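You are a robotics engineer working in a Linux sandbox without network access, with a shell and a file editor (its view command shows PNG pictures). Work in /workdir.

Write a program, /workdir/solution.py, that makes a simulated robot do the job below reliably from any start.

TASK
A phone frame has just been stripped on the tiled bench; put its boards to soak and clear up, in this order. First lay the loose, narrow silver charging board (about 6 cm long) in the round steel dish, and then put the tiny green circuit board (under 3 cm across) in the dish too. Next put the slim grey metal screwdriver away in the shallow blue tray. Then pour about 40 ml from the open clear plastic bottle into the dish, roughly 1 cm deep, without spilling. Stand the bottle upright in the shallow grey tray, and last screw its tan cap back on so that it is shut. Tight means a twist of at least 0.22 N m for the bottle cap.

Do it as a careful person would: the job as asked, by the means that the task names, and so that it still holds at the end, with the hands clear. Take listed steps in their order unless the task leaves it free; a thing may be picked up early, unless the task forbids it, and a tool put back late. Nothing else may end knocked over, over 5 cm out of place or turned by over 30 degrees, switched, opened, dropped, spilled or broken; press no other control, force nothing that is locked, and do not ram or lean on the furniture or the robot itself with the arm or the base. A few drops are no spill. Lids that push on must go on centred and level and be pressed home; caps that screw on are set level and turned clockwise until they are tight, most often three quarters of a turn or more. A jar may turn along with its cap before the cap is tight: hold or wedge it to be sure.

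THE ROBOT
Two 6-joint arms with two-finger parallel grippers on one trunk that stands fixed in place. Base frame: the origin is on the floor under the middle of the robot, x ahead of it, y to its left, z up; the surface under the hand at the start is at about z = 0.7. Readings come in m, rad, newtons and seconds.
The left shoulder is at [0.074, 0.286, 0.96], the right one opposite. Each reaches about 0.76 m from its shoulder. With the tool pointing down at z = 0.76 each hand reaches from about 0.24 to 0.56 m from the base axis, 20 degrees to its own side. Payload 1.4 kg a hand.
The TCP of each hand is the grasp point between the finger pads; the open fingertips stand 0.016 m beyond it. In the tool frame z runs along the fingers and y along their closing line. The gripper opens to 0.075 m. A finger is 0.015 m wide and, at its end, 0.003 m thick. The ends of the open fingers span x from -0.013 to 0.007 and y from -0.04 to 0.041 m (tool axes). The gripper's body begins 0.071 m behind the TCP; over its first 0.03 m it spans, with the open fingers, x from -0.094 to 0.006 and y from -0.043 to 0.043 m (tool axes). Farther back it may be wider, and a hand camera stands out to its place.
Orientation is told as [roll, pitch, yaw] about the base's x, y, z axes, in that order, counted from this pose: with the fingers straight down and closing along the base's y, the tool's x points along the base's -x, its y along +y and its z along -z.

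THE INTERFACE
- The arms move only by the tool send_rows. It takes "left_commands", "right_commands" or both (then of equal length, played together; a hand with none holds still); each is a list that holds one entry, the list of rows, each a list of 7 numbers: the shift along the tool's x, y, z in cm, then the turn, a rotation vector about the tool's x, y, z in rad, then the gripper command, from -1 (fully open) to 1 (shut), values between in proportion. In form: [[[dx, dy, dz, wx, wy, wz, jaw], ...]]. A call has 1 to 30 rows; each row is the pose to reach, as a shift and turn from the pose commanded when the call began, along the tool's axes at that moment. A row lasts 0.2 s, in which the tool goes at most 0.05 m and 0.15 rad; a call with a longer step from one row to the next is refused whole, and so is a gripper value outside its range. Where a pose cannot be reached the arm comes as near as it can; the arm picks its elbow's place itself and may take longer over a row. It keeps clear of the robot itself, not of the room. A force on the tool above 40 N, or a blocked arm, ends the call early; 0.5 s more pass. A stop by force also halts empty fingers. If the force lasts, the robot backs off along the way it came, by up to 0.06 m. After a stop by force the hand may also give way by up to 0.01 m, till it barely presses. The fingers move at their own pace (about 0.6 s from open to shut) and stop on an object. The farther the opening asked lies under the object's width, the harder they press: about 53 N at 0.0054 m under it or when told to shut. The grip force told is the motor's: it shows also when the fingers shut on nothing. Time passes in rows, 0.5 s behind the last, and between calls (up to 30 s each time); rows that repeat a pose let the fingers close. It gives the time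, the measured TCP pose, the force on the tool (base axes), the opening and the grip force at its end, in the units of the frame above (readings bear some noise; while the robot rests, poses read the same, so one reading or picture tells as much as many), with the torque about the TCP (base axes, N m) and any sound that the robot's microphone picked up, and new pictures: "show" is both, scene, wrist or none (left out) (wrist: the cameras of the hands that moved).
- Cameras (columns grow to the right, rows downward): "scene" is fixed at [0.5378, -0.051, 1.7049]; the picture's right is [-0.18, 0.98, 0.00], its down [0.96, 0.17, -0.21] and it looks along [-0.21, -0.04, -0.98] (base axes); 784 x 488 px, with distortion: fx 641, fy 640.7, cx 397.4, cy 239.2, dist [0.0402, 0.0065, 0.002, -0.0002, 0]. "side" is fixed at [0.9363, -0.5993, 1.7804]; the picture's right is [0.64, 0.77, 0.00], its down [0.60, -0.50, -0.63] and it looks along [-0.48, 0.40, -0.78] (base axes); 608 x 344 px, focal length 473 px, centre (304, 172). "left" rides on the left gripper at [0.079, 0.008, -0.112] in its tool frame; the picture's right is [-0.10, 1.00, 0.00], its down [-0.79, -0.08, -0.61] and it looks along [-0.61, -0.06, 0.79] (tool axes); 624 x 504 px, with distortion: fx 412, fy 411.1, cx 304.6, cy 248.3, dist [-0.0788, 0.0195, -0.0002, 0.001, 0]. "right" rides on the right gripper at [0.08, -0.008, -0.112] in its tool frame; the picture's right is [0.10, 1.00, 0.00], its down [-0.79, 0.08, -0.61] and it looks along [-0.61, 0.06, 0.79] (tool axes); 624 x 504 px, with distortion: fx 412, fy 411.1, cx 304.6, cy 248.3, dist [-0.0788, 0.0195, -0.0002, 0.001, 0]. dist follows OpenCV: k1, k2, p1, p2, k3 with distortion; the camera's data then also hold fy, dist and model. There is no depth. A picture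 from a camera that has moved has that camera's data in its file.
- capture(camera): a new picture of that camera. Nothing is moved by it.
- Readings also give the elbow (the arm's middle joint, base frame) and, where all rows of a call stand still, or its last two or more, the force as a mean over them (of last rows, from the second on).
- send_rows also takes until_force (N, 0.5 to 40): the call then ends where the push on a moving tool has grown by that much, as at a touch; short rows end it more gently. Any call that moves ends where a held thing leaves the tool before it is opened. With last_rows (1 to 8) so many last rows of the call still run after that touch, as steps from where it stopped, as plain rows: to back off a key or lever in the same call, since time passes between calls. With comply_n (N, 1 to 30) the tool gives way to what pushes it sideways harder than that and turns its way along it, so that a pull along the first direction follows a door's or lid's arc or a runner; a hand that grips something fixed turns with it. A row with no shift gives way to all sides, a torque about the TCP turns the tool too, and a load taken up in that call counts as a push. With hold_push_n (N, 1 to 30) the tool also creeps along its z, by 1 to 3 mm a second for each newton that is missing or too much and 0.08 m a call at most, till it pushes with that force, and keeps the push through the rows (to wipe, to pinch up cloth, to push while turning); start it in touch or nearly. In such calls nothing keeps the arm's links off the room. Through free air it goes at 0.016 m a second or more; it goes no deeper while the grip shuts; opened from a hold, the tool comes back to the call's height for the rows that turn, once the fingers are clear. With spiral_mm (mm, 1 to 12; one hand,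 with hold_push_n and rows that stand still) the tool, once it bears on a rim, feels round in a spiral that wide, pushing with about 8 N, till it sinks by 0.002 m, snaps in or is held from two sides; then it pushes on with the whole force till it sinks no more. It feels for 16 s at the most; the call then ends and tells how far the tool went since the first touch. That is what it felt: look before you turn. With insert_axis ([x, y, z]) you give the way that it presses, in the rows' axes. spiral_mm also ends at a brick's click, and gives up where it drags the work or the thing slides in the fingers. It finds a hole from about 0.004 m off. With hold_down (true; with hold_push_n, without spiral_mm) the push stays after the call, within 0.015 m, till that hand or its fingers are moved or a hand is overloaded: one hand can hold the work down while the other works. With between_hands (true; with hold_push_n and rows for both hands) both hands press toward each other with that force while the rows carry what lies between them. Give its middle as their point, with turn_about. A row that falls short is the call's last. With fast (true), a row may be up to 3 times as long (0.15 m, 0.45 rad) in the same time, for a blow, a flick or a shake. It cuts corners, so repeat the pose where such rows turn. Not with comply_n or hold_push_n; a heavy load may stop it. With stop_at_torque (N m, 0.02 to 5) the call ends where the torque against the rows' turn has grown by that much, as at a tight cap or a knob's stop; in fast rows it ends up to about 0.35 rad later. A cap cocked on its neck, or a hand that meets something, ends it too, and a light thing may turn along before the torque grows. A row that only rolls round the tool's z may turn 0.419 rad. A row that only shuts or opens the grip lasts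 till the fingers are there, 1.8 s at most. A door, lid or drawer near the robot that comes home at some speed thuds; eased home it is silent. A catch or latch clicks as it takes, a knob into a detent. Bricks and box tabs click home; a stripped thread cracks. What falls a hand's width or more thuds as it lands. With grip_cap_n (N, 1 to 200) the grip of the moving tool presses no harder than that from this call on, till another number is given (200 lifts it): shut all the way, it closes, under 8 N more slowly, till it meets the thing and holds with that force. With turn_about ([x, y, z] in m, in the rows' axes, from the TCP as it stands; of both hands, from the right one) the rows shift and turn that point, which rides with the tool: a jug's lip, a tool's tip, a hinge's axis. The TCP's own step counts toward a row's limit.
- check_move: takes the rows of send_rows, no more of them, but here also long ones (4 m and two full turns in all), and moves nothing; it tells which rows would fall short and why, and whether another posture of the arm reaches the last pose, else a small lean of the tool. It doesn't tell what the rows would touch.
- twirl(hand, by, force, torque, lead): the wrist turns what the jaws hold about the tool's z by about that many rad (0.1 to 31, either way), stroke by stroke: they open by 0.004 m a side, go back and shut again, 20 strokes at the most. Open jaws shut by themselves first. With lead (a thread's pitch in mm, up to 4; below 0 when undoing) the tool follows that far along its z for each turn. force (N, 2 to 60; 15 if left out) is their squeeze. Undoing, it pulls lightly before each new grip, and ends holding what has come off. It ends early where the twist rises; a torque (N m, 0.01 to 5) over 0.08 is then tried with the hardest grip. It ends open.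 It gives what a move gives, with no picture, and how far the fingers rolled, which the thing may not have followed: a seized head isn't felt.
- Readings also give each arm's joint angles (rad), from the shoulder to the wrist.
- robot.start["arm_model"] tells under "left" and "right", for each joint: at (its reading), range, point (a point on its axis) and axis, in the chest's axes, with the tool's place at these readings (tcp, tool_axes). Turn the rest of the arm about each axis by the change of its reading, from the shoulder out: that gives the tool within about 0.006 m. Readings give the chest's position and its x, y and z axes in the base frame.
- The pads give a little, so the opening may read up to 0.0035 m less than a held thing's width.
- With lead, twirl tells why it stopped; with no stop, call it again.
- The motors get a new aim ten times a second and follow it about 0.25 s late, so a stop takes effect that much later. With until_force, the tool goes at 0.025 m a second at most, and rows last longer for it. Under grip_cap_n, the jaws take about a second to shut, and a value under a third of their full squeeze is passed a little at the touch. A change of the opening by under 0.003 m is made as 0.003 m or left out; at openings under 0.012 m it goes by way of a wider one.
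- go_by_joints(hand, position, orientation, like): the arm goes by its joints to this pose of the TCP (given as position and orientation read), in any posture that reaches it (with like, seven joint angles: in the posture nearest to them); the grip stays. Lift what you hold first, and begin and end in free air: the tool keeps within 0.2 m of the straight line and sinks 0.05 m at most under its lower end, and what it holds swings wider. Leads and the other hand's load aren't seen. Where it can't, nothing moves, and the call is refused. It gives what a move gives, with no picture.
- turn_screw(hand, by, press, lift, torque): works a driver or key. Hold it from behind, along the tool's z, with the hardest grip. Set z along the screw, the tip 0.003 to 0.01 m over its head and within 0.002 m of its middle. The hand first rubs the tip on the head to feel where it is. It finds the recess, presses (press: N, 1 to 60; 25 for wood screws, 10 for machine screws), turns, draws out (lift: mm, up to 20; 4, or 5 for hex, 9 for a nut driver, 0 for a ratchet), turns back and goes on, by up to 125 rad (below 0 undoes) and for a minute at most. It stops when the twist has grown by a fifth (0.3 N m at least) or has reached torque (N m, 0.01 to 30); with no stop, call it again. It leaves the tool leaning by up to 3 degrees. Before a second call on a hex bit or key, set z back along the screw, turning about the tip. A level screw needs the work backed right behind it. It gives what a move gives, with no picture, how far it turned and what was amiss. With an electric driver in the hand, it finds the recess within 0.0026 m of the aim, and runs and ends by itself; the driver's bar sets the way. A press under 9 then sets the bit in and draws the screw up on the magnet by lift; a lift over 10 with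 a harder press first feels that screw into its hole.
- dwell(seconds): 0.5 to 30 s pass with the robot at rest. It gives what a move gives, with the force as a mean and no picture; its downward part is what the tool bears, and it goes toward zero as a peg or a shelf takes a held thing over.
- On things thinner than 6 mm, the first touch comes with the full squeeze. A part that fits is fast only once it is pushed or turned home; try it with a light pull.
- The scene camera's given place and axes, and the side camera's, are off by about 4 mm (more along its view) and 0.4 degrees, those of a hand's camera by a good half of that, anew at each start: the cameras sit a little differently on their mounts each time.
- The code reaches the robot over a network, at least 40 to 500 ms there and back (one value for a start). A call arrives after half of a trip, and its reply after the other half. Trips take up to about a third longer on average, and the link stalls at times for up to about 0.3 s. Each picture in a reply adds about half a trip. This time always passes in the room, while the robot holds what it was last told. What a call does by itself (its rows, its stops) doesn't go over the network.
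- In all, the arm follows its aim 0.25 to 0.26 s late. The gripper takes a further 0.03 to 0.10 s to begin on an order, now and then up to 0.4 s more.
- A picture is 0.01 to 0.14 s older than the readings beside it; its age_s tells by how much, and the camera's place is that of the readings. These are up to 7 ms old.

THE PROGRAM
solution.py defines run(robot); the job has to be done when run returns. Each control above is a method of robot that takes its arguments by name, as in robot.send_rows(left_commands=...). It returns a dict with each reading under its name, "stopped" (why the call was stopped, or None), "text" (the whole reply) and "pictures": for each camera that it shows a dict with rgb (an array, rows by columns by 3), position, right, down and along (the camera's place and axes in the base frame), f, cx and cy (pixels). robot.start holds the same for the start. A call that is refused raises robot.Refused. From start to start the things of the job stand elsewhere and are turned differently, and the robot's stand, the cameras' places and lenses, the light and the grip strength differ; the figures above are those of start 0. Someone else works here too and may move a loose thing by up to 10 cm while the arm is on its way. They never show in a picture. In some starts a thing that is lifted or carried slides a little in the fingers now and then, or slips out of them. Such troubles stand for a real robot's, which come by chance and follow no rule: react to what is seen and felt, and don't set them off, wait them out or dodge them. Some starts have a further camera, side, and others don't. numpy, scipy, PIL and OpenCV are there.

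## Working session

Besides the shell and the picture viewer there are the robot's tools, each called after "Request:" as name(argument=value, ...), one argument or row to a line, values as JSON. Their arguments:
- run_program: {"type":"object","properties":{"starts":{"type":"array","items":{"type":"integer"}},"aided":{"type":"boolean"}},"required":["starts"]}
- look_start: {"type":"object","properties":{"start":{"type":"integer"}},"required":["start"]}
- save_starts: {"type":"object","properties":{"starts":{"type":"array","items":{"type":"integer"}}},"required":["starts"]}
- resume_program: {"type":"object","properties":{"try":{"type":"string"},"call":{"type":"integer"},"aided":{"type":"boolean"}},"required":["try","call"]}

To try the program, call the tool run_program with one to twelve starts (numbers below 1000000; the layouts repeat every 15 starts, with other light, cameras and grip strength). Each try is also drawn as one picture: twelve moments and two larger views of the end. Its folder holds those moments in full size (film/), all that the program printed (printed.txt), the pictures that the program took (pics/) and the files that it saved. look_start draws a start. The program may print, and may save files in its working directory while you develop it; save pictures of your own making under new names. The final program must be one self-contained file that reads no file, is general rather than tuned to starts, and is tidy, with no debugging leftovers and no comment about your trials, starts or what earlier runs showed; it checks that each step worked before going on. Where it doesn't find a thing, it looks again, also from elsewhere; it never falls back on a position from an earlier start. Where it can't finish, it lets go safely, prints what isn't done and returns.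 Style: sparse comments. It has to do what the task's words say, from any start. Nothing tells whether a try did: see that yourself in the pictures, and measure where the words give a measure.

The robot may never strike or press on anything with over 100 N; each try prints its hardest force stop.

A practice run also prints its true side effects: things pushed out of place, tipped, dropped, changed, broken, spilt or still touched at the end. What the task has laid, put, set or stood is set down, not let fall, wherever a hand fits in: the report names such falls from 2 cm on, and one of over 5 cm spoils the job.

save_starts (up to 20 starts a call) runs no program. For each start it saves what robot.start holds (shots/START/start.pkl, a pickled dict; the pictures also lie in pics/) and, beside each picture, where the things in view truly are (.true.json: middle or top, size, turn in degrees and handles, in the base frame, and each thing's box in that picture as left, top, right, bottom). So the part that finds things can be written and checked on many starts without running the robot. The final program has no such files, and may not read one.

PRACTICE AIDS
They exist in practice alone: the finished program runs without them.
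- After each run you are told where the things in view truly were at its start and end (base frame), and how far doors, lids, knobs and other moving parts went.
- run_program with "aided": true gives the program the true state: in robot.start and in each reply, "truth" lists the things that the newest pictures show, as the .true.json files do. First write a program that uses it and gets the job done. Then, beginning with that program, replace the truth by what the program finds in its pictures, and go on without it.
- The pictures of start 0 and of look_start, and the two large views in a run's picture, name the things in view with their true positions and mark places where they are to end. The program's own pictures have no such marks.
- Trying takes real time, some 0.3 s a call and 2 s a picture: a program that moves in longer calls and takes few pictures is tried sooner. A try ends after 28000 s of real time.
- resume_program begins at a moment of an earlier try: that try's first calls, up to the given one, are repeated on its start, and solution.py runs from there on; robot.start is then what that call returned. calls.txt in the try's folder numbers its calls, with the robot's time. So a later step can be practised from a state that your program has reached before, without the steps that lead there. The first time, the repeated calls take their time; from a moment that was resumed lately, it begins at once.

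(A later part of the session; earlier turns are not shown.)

```bash
cd /workdir/dev; ls -la; cat mk.sh; cat p_kin.py; cat p_arm.py
```

```text
total 124832
drwxr-xr-x 2 agent agent     4096 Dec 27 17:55 .
drwxr-xr-x 8 agent agent     4096 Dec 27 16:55 ..
-rw-r--r-- 1 agent agent      942 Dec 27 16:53 base.py
-rw-r--r-- 1 agent agent      463 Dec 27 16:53 e1.py
-rw-r--r-- 1 agent agent      936 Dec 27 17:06 e10.py
-rw-r--r-- 1 agent agent     1033 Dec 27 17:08 e11.py
-rw-r--r-- 1 agent agent      376 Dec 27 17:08 e12.py
-rw-r--r-- 1 agent agent     1391 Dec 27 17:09 e13.py
-rw-r--r-- 1 agent agent      956 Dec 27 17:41 e14.py
-rw-r--r-- 1 agent agent      437 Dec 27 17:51 e15.py
-rw-r--r-- 1 agent agent     1072 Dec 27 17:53 e16.py
-rw-r--r-- 1 agent agent      512 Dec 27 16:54 e2.py
-rw-r--r-- 1 agent agent     1682 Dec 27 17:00 e3.py
-rw-r--r-- 1 agent agent     5944 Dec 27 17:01 e4.py
-rw-r--r-- 1 agent agent     2393 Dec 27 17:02 e5.py
-rw-r--r-- 1 agent agent     2882 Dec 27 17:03 e6.py
-rw-r--r-- 1 agent agent      814 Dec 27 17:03 e7.py
-rw-r--r-- 1 agent agent     1272 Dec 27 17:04 e8.py
-rw-r--r-- 1 agent agent      651 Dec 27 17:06 e9.py
-rw-r--r-- 1 agent agent     1454 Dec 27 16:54 kin.py
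-rw-r--r-- 1 agent agent      607 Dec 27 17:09 lay.py
-rwxr-xr-x 1 agent agent       55 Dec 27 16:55 mk.sh
-rw-r--r-- 1 agent agent     1014 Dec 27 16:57 mont.py
-rw-r--r-- 1 agent agent     5357 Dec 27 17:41 p_arm.py
-rw-r--r-- 1 agent agent     3875 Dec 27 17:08 p_kin.py
-rwxr-xr-x 1 agent agent      116 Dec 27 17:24 pr.sh
-rw-r--r-- 1 agent agent 63894399 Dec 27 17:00 views0.pkl
-rw-r--r-- 1 agent agent 63762352 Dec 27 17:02 views0f.pkl
-rw-r--r-- 1 agent agent     1234 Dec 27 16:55 x1.py
-rw-r--r-- 1 agent agent     1301 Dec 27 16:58 x2.py
-rw-r--r-- 1 agent agent     1014 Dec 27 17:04 x3.py
-rw-r--r-- 1 agent agent     1378 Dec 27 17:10 x4.py
-rw-r--r-- 1 agent agent     4290 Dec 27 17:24 x5.py
-rw-r--r-- 1 agent agent     1763 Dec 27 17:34 x6.py
-rw-r--r-- 1 agent agent     1045 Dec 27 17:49 x7.py
-rw-r--r-- 1 agent agent     2832 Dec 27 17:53 x8.py
-rw-r--r-- 1 agent agent     1278 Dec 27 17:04 xarm.py
-rw-r--r-- 1 agent agent      615 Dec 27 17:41 xcom.py
-rw-r--r-- 1 agent agent     2083 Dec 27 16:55 xlib.py
-rw-r--r-- 1 agent agent     1617 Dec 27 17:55 xlog.py
#!/bin/bash
cd /workdir/dev; cat "$@" > ../solution.py
"""Put two phone boards to soak, clear the screwdriver away, pour, and cap the bottle."""
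import itertools

import cv2
import numpy as np
from scipy.ndimage import map_coordinates
from scipy.spatial.transform import Rotation

HANDS = ("left", "right")
JOINTS = [0, 1, 3, 4, 5, 6]
BENCH = 0.70
UP = np.array([0.0, 0.0, 1.0])
DOWN_POSE = np.diag([-1.0, 1.0, -1.0])
FULL_OPENING = 0.075
rad, deg, norm = np.radians, np.degrees, np.linalg.norm


class Trouble(Exception):
    pass


def turn(v):
    v = np.asarray(v, float)
    return Rotation.from_rotvec(v.reshape(-1, 3)).as_matrix().reshape(v.shape[:-1] + (3, 3))


def turn_about(axis, angle):
    return turn(np.multiply.outer(np.asarray(angle, float), axis))


def rotvec(R):
    return Rotation.from_matrix(R).as_rotvec()


def heading(angle):
    return np.stack([np.cos(angle), np.sin(angle), 0 * angle], -1)


def wrap(angle):
    return (angle + np.pi) % (2 * np.pi) - np.pi


def nearest_rotation(M):
    u, _, v = np.linalg.svd(M)
    return u @ v


def tool_axes(yaw, lean=0.0):
    """Fingers down, closing across the heading yaw, tips leaning toward that heading."""
    return turn_about(UP, yaw) @ turn_about([0, -1.0, 0], lean) @ DOWN_POSE


class Chain:
    """Forward and closed-form inverse kinematics of one arm."""

    def __init__(self, start, hand):
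        model = start["arm_model"][hand]
        C, origin = np.array(start["chest axes"]).T, np.array(start["chest position"])
        self.zero = np.array(model["at"])[JOINTS]
        self.limits = np.array(model["range"])[JOINTS]
        self.axes = np.array(model["axis"])[JOINTS] @ C.T
        self.axes /= norm(self.axes, axis=1)[:, None]
        self.points = np.array(model["point"])[JOINTS] @ C.T + origin
        self.tcp = C @ model["tcp"] + origin
        self.frame = nearest_rotation(C @ np.array(model["tool_axes"]).T)
        self.level = np.array([0, 0, np.pi / 2, 0, np.pi / 2, 0])
        p, R, A, P = self.forward(self.level)
        self.base, self.level_frame = P[0] * [1, 1, 0], R
        self.signs = np.sign([A[0, 2], 1, 1, 1, A[4, 2], A[5, 0]])
        wrist = np.array([P[4, 0], P[5, 1], P[5, 2]])
        self.wrist = R.T @ (wrist - p)
        self.shoulder = complex(P[1, 0] - P[0, 0], P[1, 2])
        self.upper, self.fore = (complex(*(P[i + 1] - P[i])[::2]) for i in (1, 2))
        self.link = wrist[0] - P[3, 0]

    def forward(self, q):
        R, t, A, P = np.eye(3), np.zeros(3), [], []
        for axis, point, r in zip(self.axes, self.points, turn(self.axes * (q - self.zero)[:, None])):
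            A.append(R @ axis)
            P.append(R @ point + t)
            R, t = R @ r, t + R @ (point - r @ point)
        return R @ self.tcp + t, R @ self.frame, np.array(A), np.array(P)

    def inverse(self, p, R):
        """Joints for any stack of poses, and how far they stay from their limits (rad)."""
        w = p + R @ self.wrist - self.base
        swing = np.arctan2(w[..., 1], w[..., 0])
        M = turn_about(UP, -swing) @ R @ self.level_frame.T
        pitch = np.arctan2(-M[..., 2, 0], M[..., 0, 0])
        side = np.arcsin(np.clip(M[..., 1, 0], -1, 1))
        roll = np.arctan2(-M[..., 1, 2], M[..., 1, 1])
        d = np.hypot(w[..., 0], w[..., 1]) + 1j * w[..., 2] - self.link * np.exp(-1j * pitch) - self.shoulder
        a, b = abs(self.upper), abs(self.fore)
        cos = (abs(d) ** 2 - a * a - b * b) / (2 * a * b)
        bend = np.arccos(np.clip(cos, -1, 1))
        q2 = wrap(np.angle(self.upper) - np.angle(d) + np.angle(a + b * np.exp(-1j * bend)))
        q3 = bend + np.angle(self.fore) - np.angle(self.upper)
        q = np.stack([swing, q2, q3, wrap(pitch - q2 - q3), side, roll], -1) * self.signs + self.level
        margin = np.minimum(q - self.limits[:, 0], self.limits[:, 1] - q).min(-1)
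        return q, np.minimum(margin, np.where(cos < 1, bend - 0.3, -0.3 - (cos - 1)))


class Arm(Chain):
    """An arm whose true joints differ from their readings, and whose joints stick."""

    MASSES = [1.5, 1.0, 0.45, 0.4, 0.7]
    STIFFNESS = np.array([80.0, 80, 80, 10, 10, 10])
    PLAY = rad(0.18)

    def __init__(self, robot, hand):
        super().__init__(robot.start, hand)
        self.robot, self.hand = robot, hand
        self.sign = 1 if hand == "right" else -1
        self.offset, self.sag = np.zeros(6), np.zeros(6)
        self.push, self.play, self.stick = 0.0, 0.0, np.ones(6)
        self.jaw, self.q, self.state = -1.0, None, None
        self.read(robot.start)
        self.aim = self.q.copy()

    def read(self, state):
        self.state = state
        R = Rotation.from_euler("xyz", state[self.hand + "_orientation"]).as_matrix() @ DOWN_POSE
        q = np.array(state[self.hand + "_joint angles"])[JOINTS]
        fine = self.inverse(np.array(state[self.hand + "_position"]), R)[0]
        q = (q + fine) / 2 if abs(fine - q).max() < 0.006 else q
        if self.q is not None:
            self.play = float(np.clip(self.play + (q[0] - self.q[0]) / self.PLAY, -1, 1))
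        self.q, self.reading = q, (np.array(state[self.hand + "_position"]), R)

    def value(self, name):
        return np.array(self.state[f"{self.hand}_{name}"])

    def load(self, q):
        """Rough gravity torque on each joint."""
        p, R, A, P = self.forward(q)
        centres = np.array([(P[1] + P[2]) / 2, (P[2] + P[3]) / 2, (P[3] + P[4]) / 2, P[5], p + R @ [-0.03, 0, -0.09]])
        weights = np.outer(self.MASSES, -9.8 * UP)
        return np.array([A[j] @ np.cross(centres - P[j], weights)[max(j - 1, 0):].sum(0) for j in range(6)])

    def error(self, q, play):
        return self.offset + self.sag * self.load(q) - np.eye(6)[0] * self.PLAY * play

    def pose(self):
        return self.forward(self.q + self.error(self.q, self.play))[:2]

    def solve(self, p, R):
        q, margin = self.inverse(np.asarray(p), R)
        if margin < -0.02:
            raise Trouble(f"the {self.hand} arm cannot reach {np.round(p, 3)}")
        q = q - self.error(q, 0)
        q[0] += self.PLAY * np.clip(self.play + (q[0] + self.PLAY * self.play - self.q[0]) / self.PLAY * 3, -1, 1)
        return np.clip(q, self.limits[:, 0] + 0.015, self.limits[:, 1] - 0.015)

    def friction(self, q):
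        return self.stick * rad([0.2, 0.14, 0.2, 0.28, 0.24, 0.26] + abs(self.load(q)) * [0, 0.055, 0.03, 0.03, 0, 0])

    def send(self, rows, **options):
        reply = self.robot.send_rows(**{self.hand + "_commands": [rows]}, **options)
        self.read(reply)
        return reply

    def spring(self, q, force):
        """How far past q the soft joints are commanded to press with this force."""
        p, _, A, P = self.forward(q)
        return np.cross(A, p - P) @ force / self.STIFFNESS

    def follow(self, path, push=0.0, touch=False, **options):
        """Run through joint positions, commanding each joint ahead by its friction."""
        pushes = np.minimum(np.arange(1, len(path) + 1) / min(len(path), 4), 1) * (push - self.push) + self.push
        for first in range(0, len(path), 28):
            begin, last, rows, band = self.q, self.q.copy(), [], self.friction(self.q)
            lead = np.clip(self.aim - self.q - self.spring(self.q, -self.push * UP), -band, band)
            p0, R0 = self.forward(self.aim)[:2]
            for q, self.push in zip(path[first:first + 28], pushes[first:]):
                moves = abs(q - last) > rad(0.06)
                lead = np.where(moves, np.sign(q - last) * self.friction(q), lead)
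                last = np.where(moves, q, last)
                aim = q + lead + self.spring(q, -self.push * UP)
                aim = np.clip(aim, self.limits[:, 0] + 0.005, self.limits[:, 1] - 0.005)
                p, R = self.forward(aim)[:2]
                rows.append([*map(float, R0.T @ (p - p0) * 100), *map(float, rotvec(R0.T @ R)), self.jaw])
            reply = self.send(rows + rows[-1:], **options)
            if reply["stopped"] or "out of reach" in reply["text"]:
                self.aim, self.push = self.q.copy(), 0.0
                return reply["stopped"] or "out of reach"
            band, travel = self.friction(self.q), self.q - begin
            slid = (abs(travel) > rad(0.25)) & (travel * lead > 0)
            self.aim = aim if touch or push else self.q + np.where(slid, lead, np.clip(aim - self.q, -band, band))
        return None

    def line(self, p, R, step=0.02, swing=0.1, about=np.zeros(3), **options):
        p0, R0 = self.pose()
        w, a, b = rotvec(R @ R0.T), p0 + R0 @ about, p + R @ about
        n = int(max(norm(p - p0) / step, norm(w) / swing)) + 1
        frames = [(f, turn(w * f) @ R0) for f in np.arange(1, n + 1) / n]
        return self.follow([self.solve(a + (b - a) * f - M @ about, M) for f, M in frames], **options)

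    def settle(self, p, R, tolerance=0.001, tries=4):
        for _ in range(tries):
            here, frame = self.pose()
            if norm(here - p) < tolerance and norm(rotvec(frame @ R.T)) < tolerance * 8:
                break
            self.line(p, R)

    def grip(self, width, rows=4, **options):
        self.jaw = float(np.clip(1 - 2 * width / FULL_OPENING, -1, 1))
        self.send([[0, 0, 0, 0, 0, 0, self.jaw]] * rows, **options)
        return float(self.value("grip_width"))
```

```bash
cd /workdir/dev; for f in xlog.py xcom.py x8.py base.py lay.py mont.py; do echo "=== $f"; cat $f; done
```

```text
=== xlog.py


import pickle
np.set_printoptions(precision=4, suppress=True, linewidth=160)
class Logged:
    def __init__(s, robot):
        s._r = robot; s.start = robot.start; s.Refused = robot.Refused; s.log = [('start', {}, robot.start)]; s.truth = {}; s.note(robot.start)
    def note(s, o):
        for t in o.get('truth', []) or []: s.truth[t['name']] = t
    def __getattr__(s, name):
        def f(**k):
            o = getattr(s._r, name)(**k); s.log.append((name, k, o)); s.note(o)
            extra = [l for l in o['text'].split('\n') if not l.startswith(('t:', 'left_', 'right_', 'chest', 'left joints', 'right joints', 'taken', 'stops so far'))]
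            if o.get('stopped') or extra: print('  [call %d %s]' % (len(s.log) - 1, name), o.get('stopped'), extra)
            return o
        return f
    def save(s): pickle.dump(s.log, open('log.pkl', 'wb'))
    def c(s, n):
        return np.array(s.truth[NAMES[n]]['centre'])
    def yaw(s, n):
        return rad(s.truth[NAMES[n]]['yaw'])
NAMES = dict(bottle='alcohol bottle', blue='board tray top', grey='scrap tray top', cap='bottle cap', charger='charging board', chip='small circuit board', driver='grey precision screwdriver', dish='steel alcohol dish')
def rep(a, tag, p=None, R=None):
    x, M = a.pose()
    print(tag, 'p', x, 'err', '' if p is None else ((x - p) * 1000).round(1), '' if R is None else deg(rotvec(M @ R.T)).round(1), 'w', a.value('grip_width'), a.value('grasp_force'), 'F', a.value('contact_force'), 'M', a.value('moment'), 't', a.state['t'])
def run(robot):
    r = Logged(robot)
    try:
        main(r)
    finally:
        r.save()
=== xcom.py
def joints(a, p, R, step=.09):
    q = a.solve(p, R); n = int(abs(q - a.q).max() / step * 1.6) + 2
    return a.follow(list(np.linspace(a.q, q, n)[1:]))
def tr(r, cam='side', names=('alcohol bottle', 'bottle cap')):
    o = r.capture(camera=cam)
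    print('    ', ' | '.join('%s %s yaw %s tilt %s z %s' % (t['name'][-6:], t['centre'], t['yaw'], t.get('tilt'), t.get('foot_top_z')) for t in o['truth'] if t['name'] in names))
def arms(r):
    L, A = Arm(r, 'left'), Arm(r, 'right')
    L.offset = rad([-0.45, 0.87, -0.77, 1.15, 0.12, -1.26]); A.offset = rad([-0.49, 0.52, -0.01, 0.64, -0.71, -3.14])
    return L, A
=== x8.py
EYE = np.array([0.079, 0, -0.112]); GAZE = np.array([-np.sin(rad(22)), 0, np.cos(rad(22))])
def viewpose(a, target, roll, side, dist, tilt0):
    az = np.arctan2(*(target - a.base)[1::-1])
    for tilt in rad(np.arange(tilt0, 70, 4.)):
      for d in (dist, dist + .03, dist + .06):
        R = turn_about(heading(az), rad(side)) @ turn_about(heading(az - np.pi / 2), tilt) @ tool_axes(az + rad(roll))
        p = target - R @ (EYE + GAZE * d)
        if p[2] > .89 and p[0] > .22 and p[0] < .55 and a.inverse(p, R)[1] > .06: return p, R
def shot(r, a, tag):
    o = r.capture(camera=a.hand); o['tag'] = tag; o['state'] = {k: v for k, v in a.state.items() if k not in ('pictures', 'text', 'truth')}; o['play'] = a.play; o['q'] = a.q
def park(a):
    joints(a, a.base + heading(-a.sign * rad(60)) * .2 + UP, tool_axes(-a.sign * rad(60)))
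def main(r):
    L, A = Arm(r, 'left'), Arm(r, 'right')
    for a in (L, A):
        joints(a, a.base + [.24, 0, 1], tool_axes(0)); park(a)
    r.capture(camera='scene')
    if 'side' in r.start['pictures']: r.capture(camera='side')
    for a, own, other in ((L, 'blue', 'grey'), (A, 'grey', 'blue')):
        T, O, D = r.c(own), r.c(other), r.c('dish')
        joints(a, a.base + [.24, 0, 1], tool_axes(0))
        for k, v in enumerate([(T, 0, 0, .32, -20), (T, 65, 15, .3, -10), (T, -65, -15, .3, -10), ((T + D) / 2, 0, 0, .36, 15), (D, 50 * a.sign, 20 * a.sign, .3, 0), (O, 0, 0, .36, 35), (O, -45 * a.sign, 0, .36, 25)]):
            pr = viewpose(a, *v)
            if pr is None: print('no view', a.hand, k); continue
            joints(a, *pr); shot(r, a, 'cal%d' % k)
        for n in (('charger', 'chip', 'driver', 'dish') if a is L else ('cap',)):
            c = r.c(n); az = np.arctan2(*(c - a.base)[1::-1]); y = r.yaw(n) + (np.pi / 2 if n == 'charger' else 0) if n in ('charger', 'driver') else az + .5
            y = az + wrap(2 * (y - az)) / 2; p = c * [1, 1, 0] + UP * .775
            for lean in rad(np.arange(0, 40, 4.)):
                R = turn_about(heading(az - np.pi / 2), lean) @ tool_axes(y)
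                if min(a.inverse(p, R)[1], a.inverse(p + UP * .1, R)[1]) > .05: break
            else: print('no pose', n); continue
            if (p + R @ EYE)[0] < .2: R = tool_axes(rad(-60) * np.sign(az + 1e-3) * -1); p = p + [.02, 0, 0]
            joints(a, p + UP * .1, R); a.line(p, R); shot(r, a, n); a.line(p + UP * .1, R)
        if a is A:
            b = r.c('bottle') * [1, 1, 0] + UP * .77; az = np.arctan2(*(b - a.base)[1::-1]); G = tool_axes(az, rad(62))
            joints(a, b - G[:, 2] * .15 + UP * .08, G); shot(r, a, 'bottle2')
            a.line(b - G[:, 2] * .09, G); shot(r, a, 'bottle1')
            a.line(b - G[:, 2] * .15 + UP * .08, G); r.capture(camera='scene')
        else:
            joints(a, a.base + [.24, 0, 1], tool_axes(0)); park(a)
=== base.py
import numpy as np, cv2, pickle, json, glob
from scipy.spatial.transform import Rotation as Rot
from scipy.optimize import least_squares
np.set_printoptions(precision=4, suppress=True, linewidth=160)
def camR(p): return np.column_stack([p['right'],p['down'],p['along']]).astype(float)
def ortho(R):
    u,_,v=np.linalg.svd(R); return u@v
def proj(p,X,R=None,t=None):
    R=ortho(camR(p)) if R is None else R; t=np.array(p['position']) if t is None else t
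    c=(np.atleast_2d(X)-t)@R; x=c[:,0]/c[:,2]; y=c[:,1]/c[:,2]
    d=p.get('dist',np.zeros(5)); r2=x*x+y*y; k=1+d[0]*r2+d[1]*r2**2+d[4]*r2**3
    xd=x*k+2*d[2]*x*y+d[3]*(r2+2*x*x); yd=y*k+d[2]*(r2+2*y*y)+2*d[3]*x*y
    return np.column_stack([xd*p['f']+p['cx'],yd*p.get('fy',p['f'])+p['cy']])
def load(s): return pickle.load(open(f'/workdir/shots/{s}/start.pkl','rb'))
def truth(s,c): return {t['name']:t for t in json.load(open(f'/workdir/shots/{s}/pics/000_{c}.true.json'))['things']}
=== lay.py
import json,glob,numpy as np
def layout(s):
    th={}
    for k in (s,s+15):
      for f in glob.glob(f'/workdir/shots/{k}/pics/*.true.json'):
        for t in json.load(open(f))['things']: th[t['name']]=t
    N=dict(bottle='alcohol bottle',blue='blue board tray',grey='grey scrap tray',cap='bottle cap',charger='charging board',chip='small circuit board',driver='grey precision screwdriver',dish='steel alcohol dish')
    if 'blue board tray' not in th: th['blue board tray']=dict(centre=[.57,.14,.712],yaw=-90)
    return {k:np.array([*th[n]['centre'][:2],np.radians(th[n]['yaw'])]) for k,n in N.items()}
=== mont.py
import cv2,numpy as np,sys,glob,os
def mont(ims,cols,name,labels=None,scale=1.0):
    out=[]
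    H=max(i.shape[0] for i in ims); W=max(i.shape[1] for i in ims)
    for k,i in enumerate(ims):
        if i.ndim==2: i=cv2.cvtColor(i,cv2.COLOR_GRAY2BGR)
        c=np.zeros((H,W,3),np.uint8); c[:i.shape[0],:i.shape[1]]=i
        c=cv2.resize(c,None,fx=scale,fy=scale,interpolation=cv2.INTER_AREA if scale<1 else cv2.INTER_CUBIC)
        if labels: cv2.putText(c,str(labels[k]),(4,16),0,0.5,(0,0,255),1,cv2.LINE_AA)
        out.append(c)
    while len(out)%cols: out.append(np.zeros_like(out[0]))
    cv2.imwrite('/workdir/v/'+name+'.png',np.vstack([np.hstack(out[i:i+cols]) for i in range(0,len(out),cols)]))
if __name__=='__main__':
    run,cols,scale=sys.argv[1],int(sys.argv[2]),float(sys.argv[3])
    d=glob.glob(f'/workdir/runs/{run}*')[0]
    fs=[f for p in sys.argv[4:] for f in sorted(glob.glob(f'{d}/pics/{p}.png'))]
    mont([cv2.imread(f) for f in fs],cols,'m',[os.path.basename(f)[:-4] for f in fs],scale)
```

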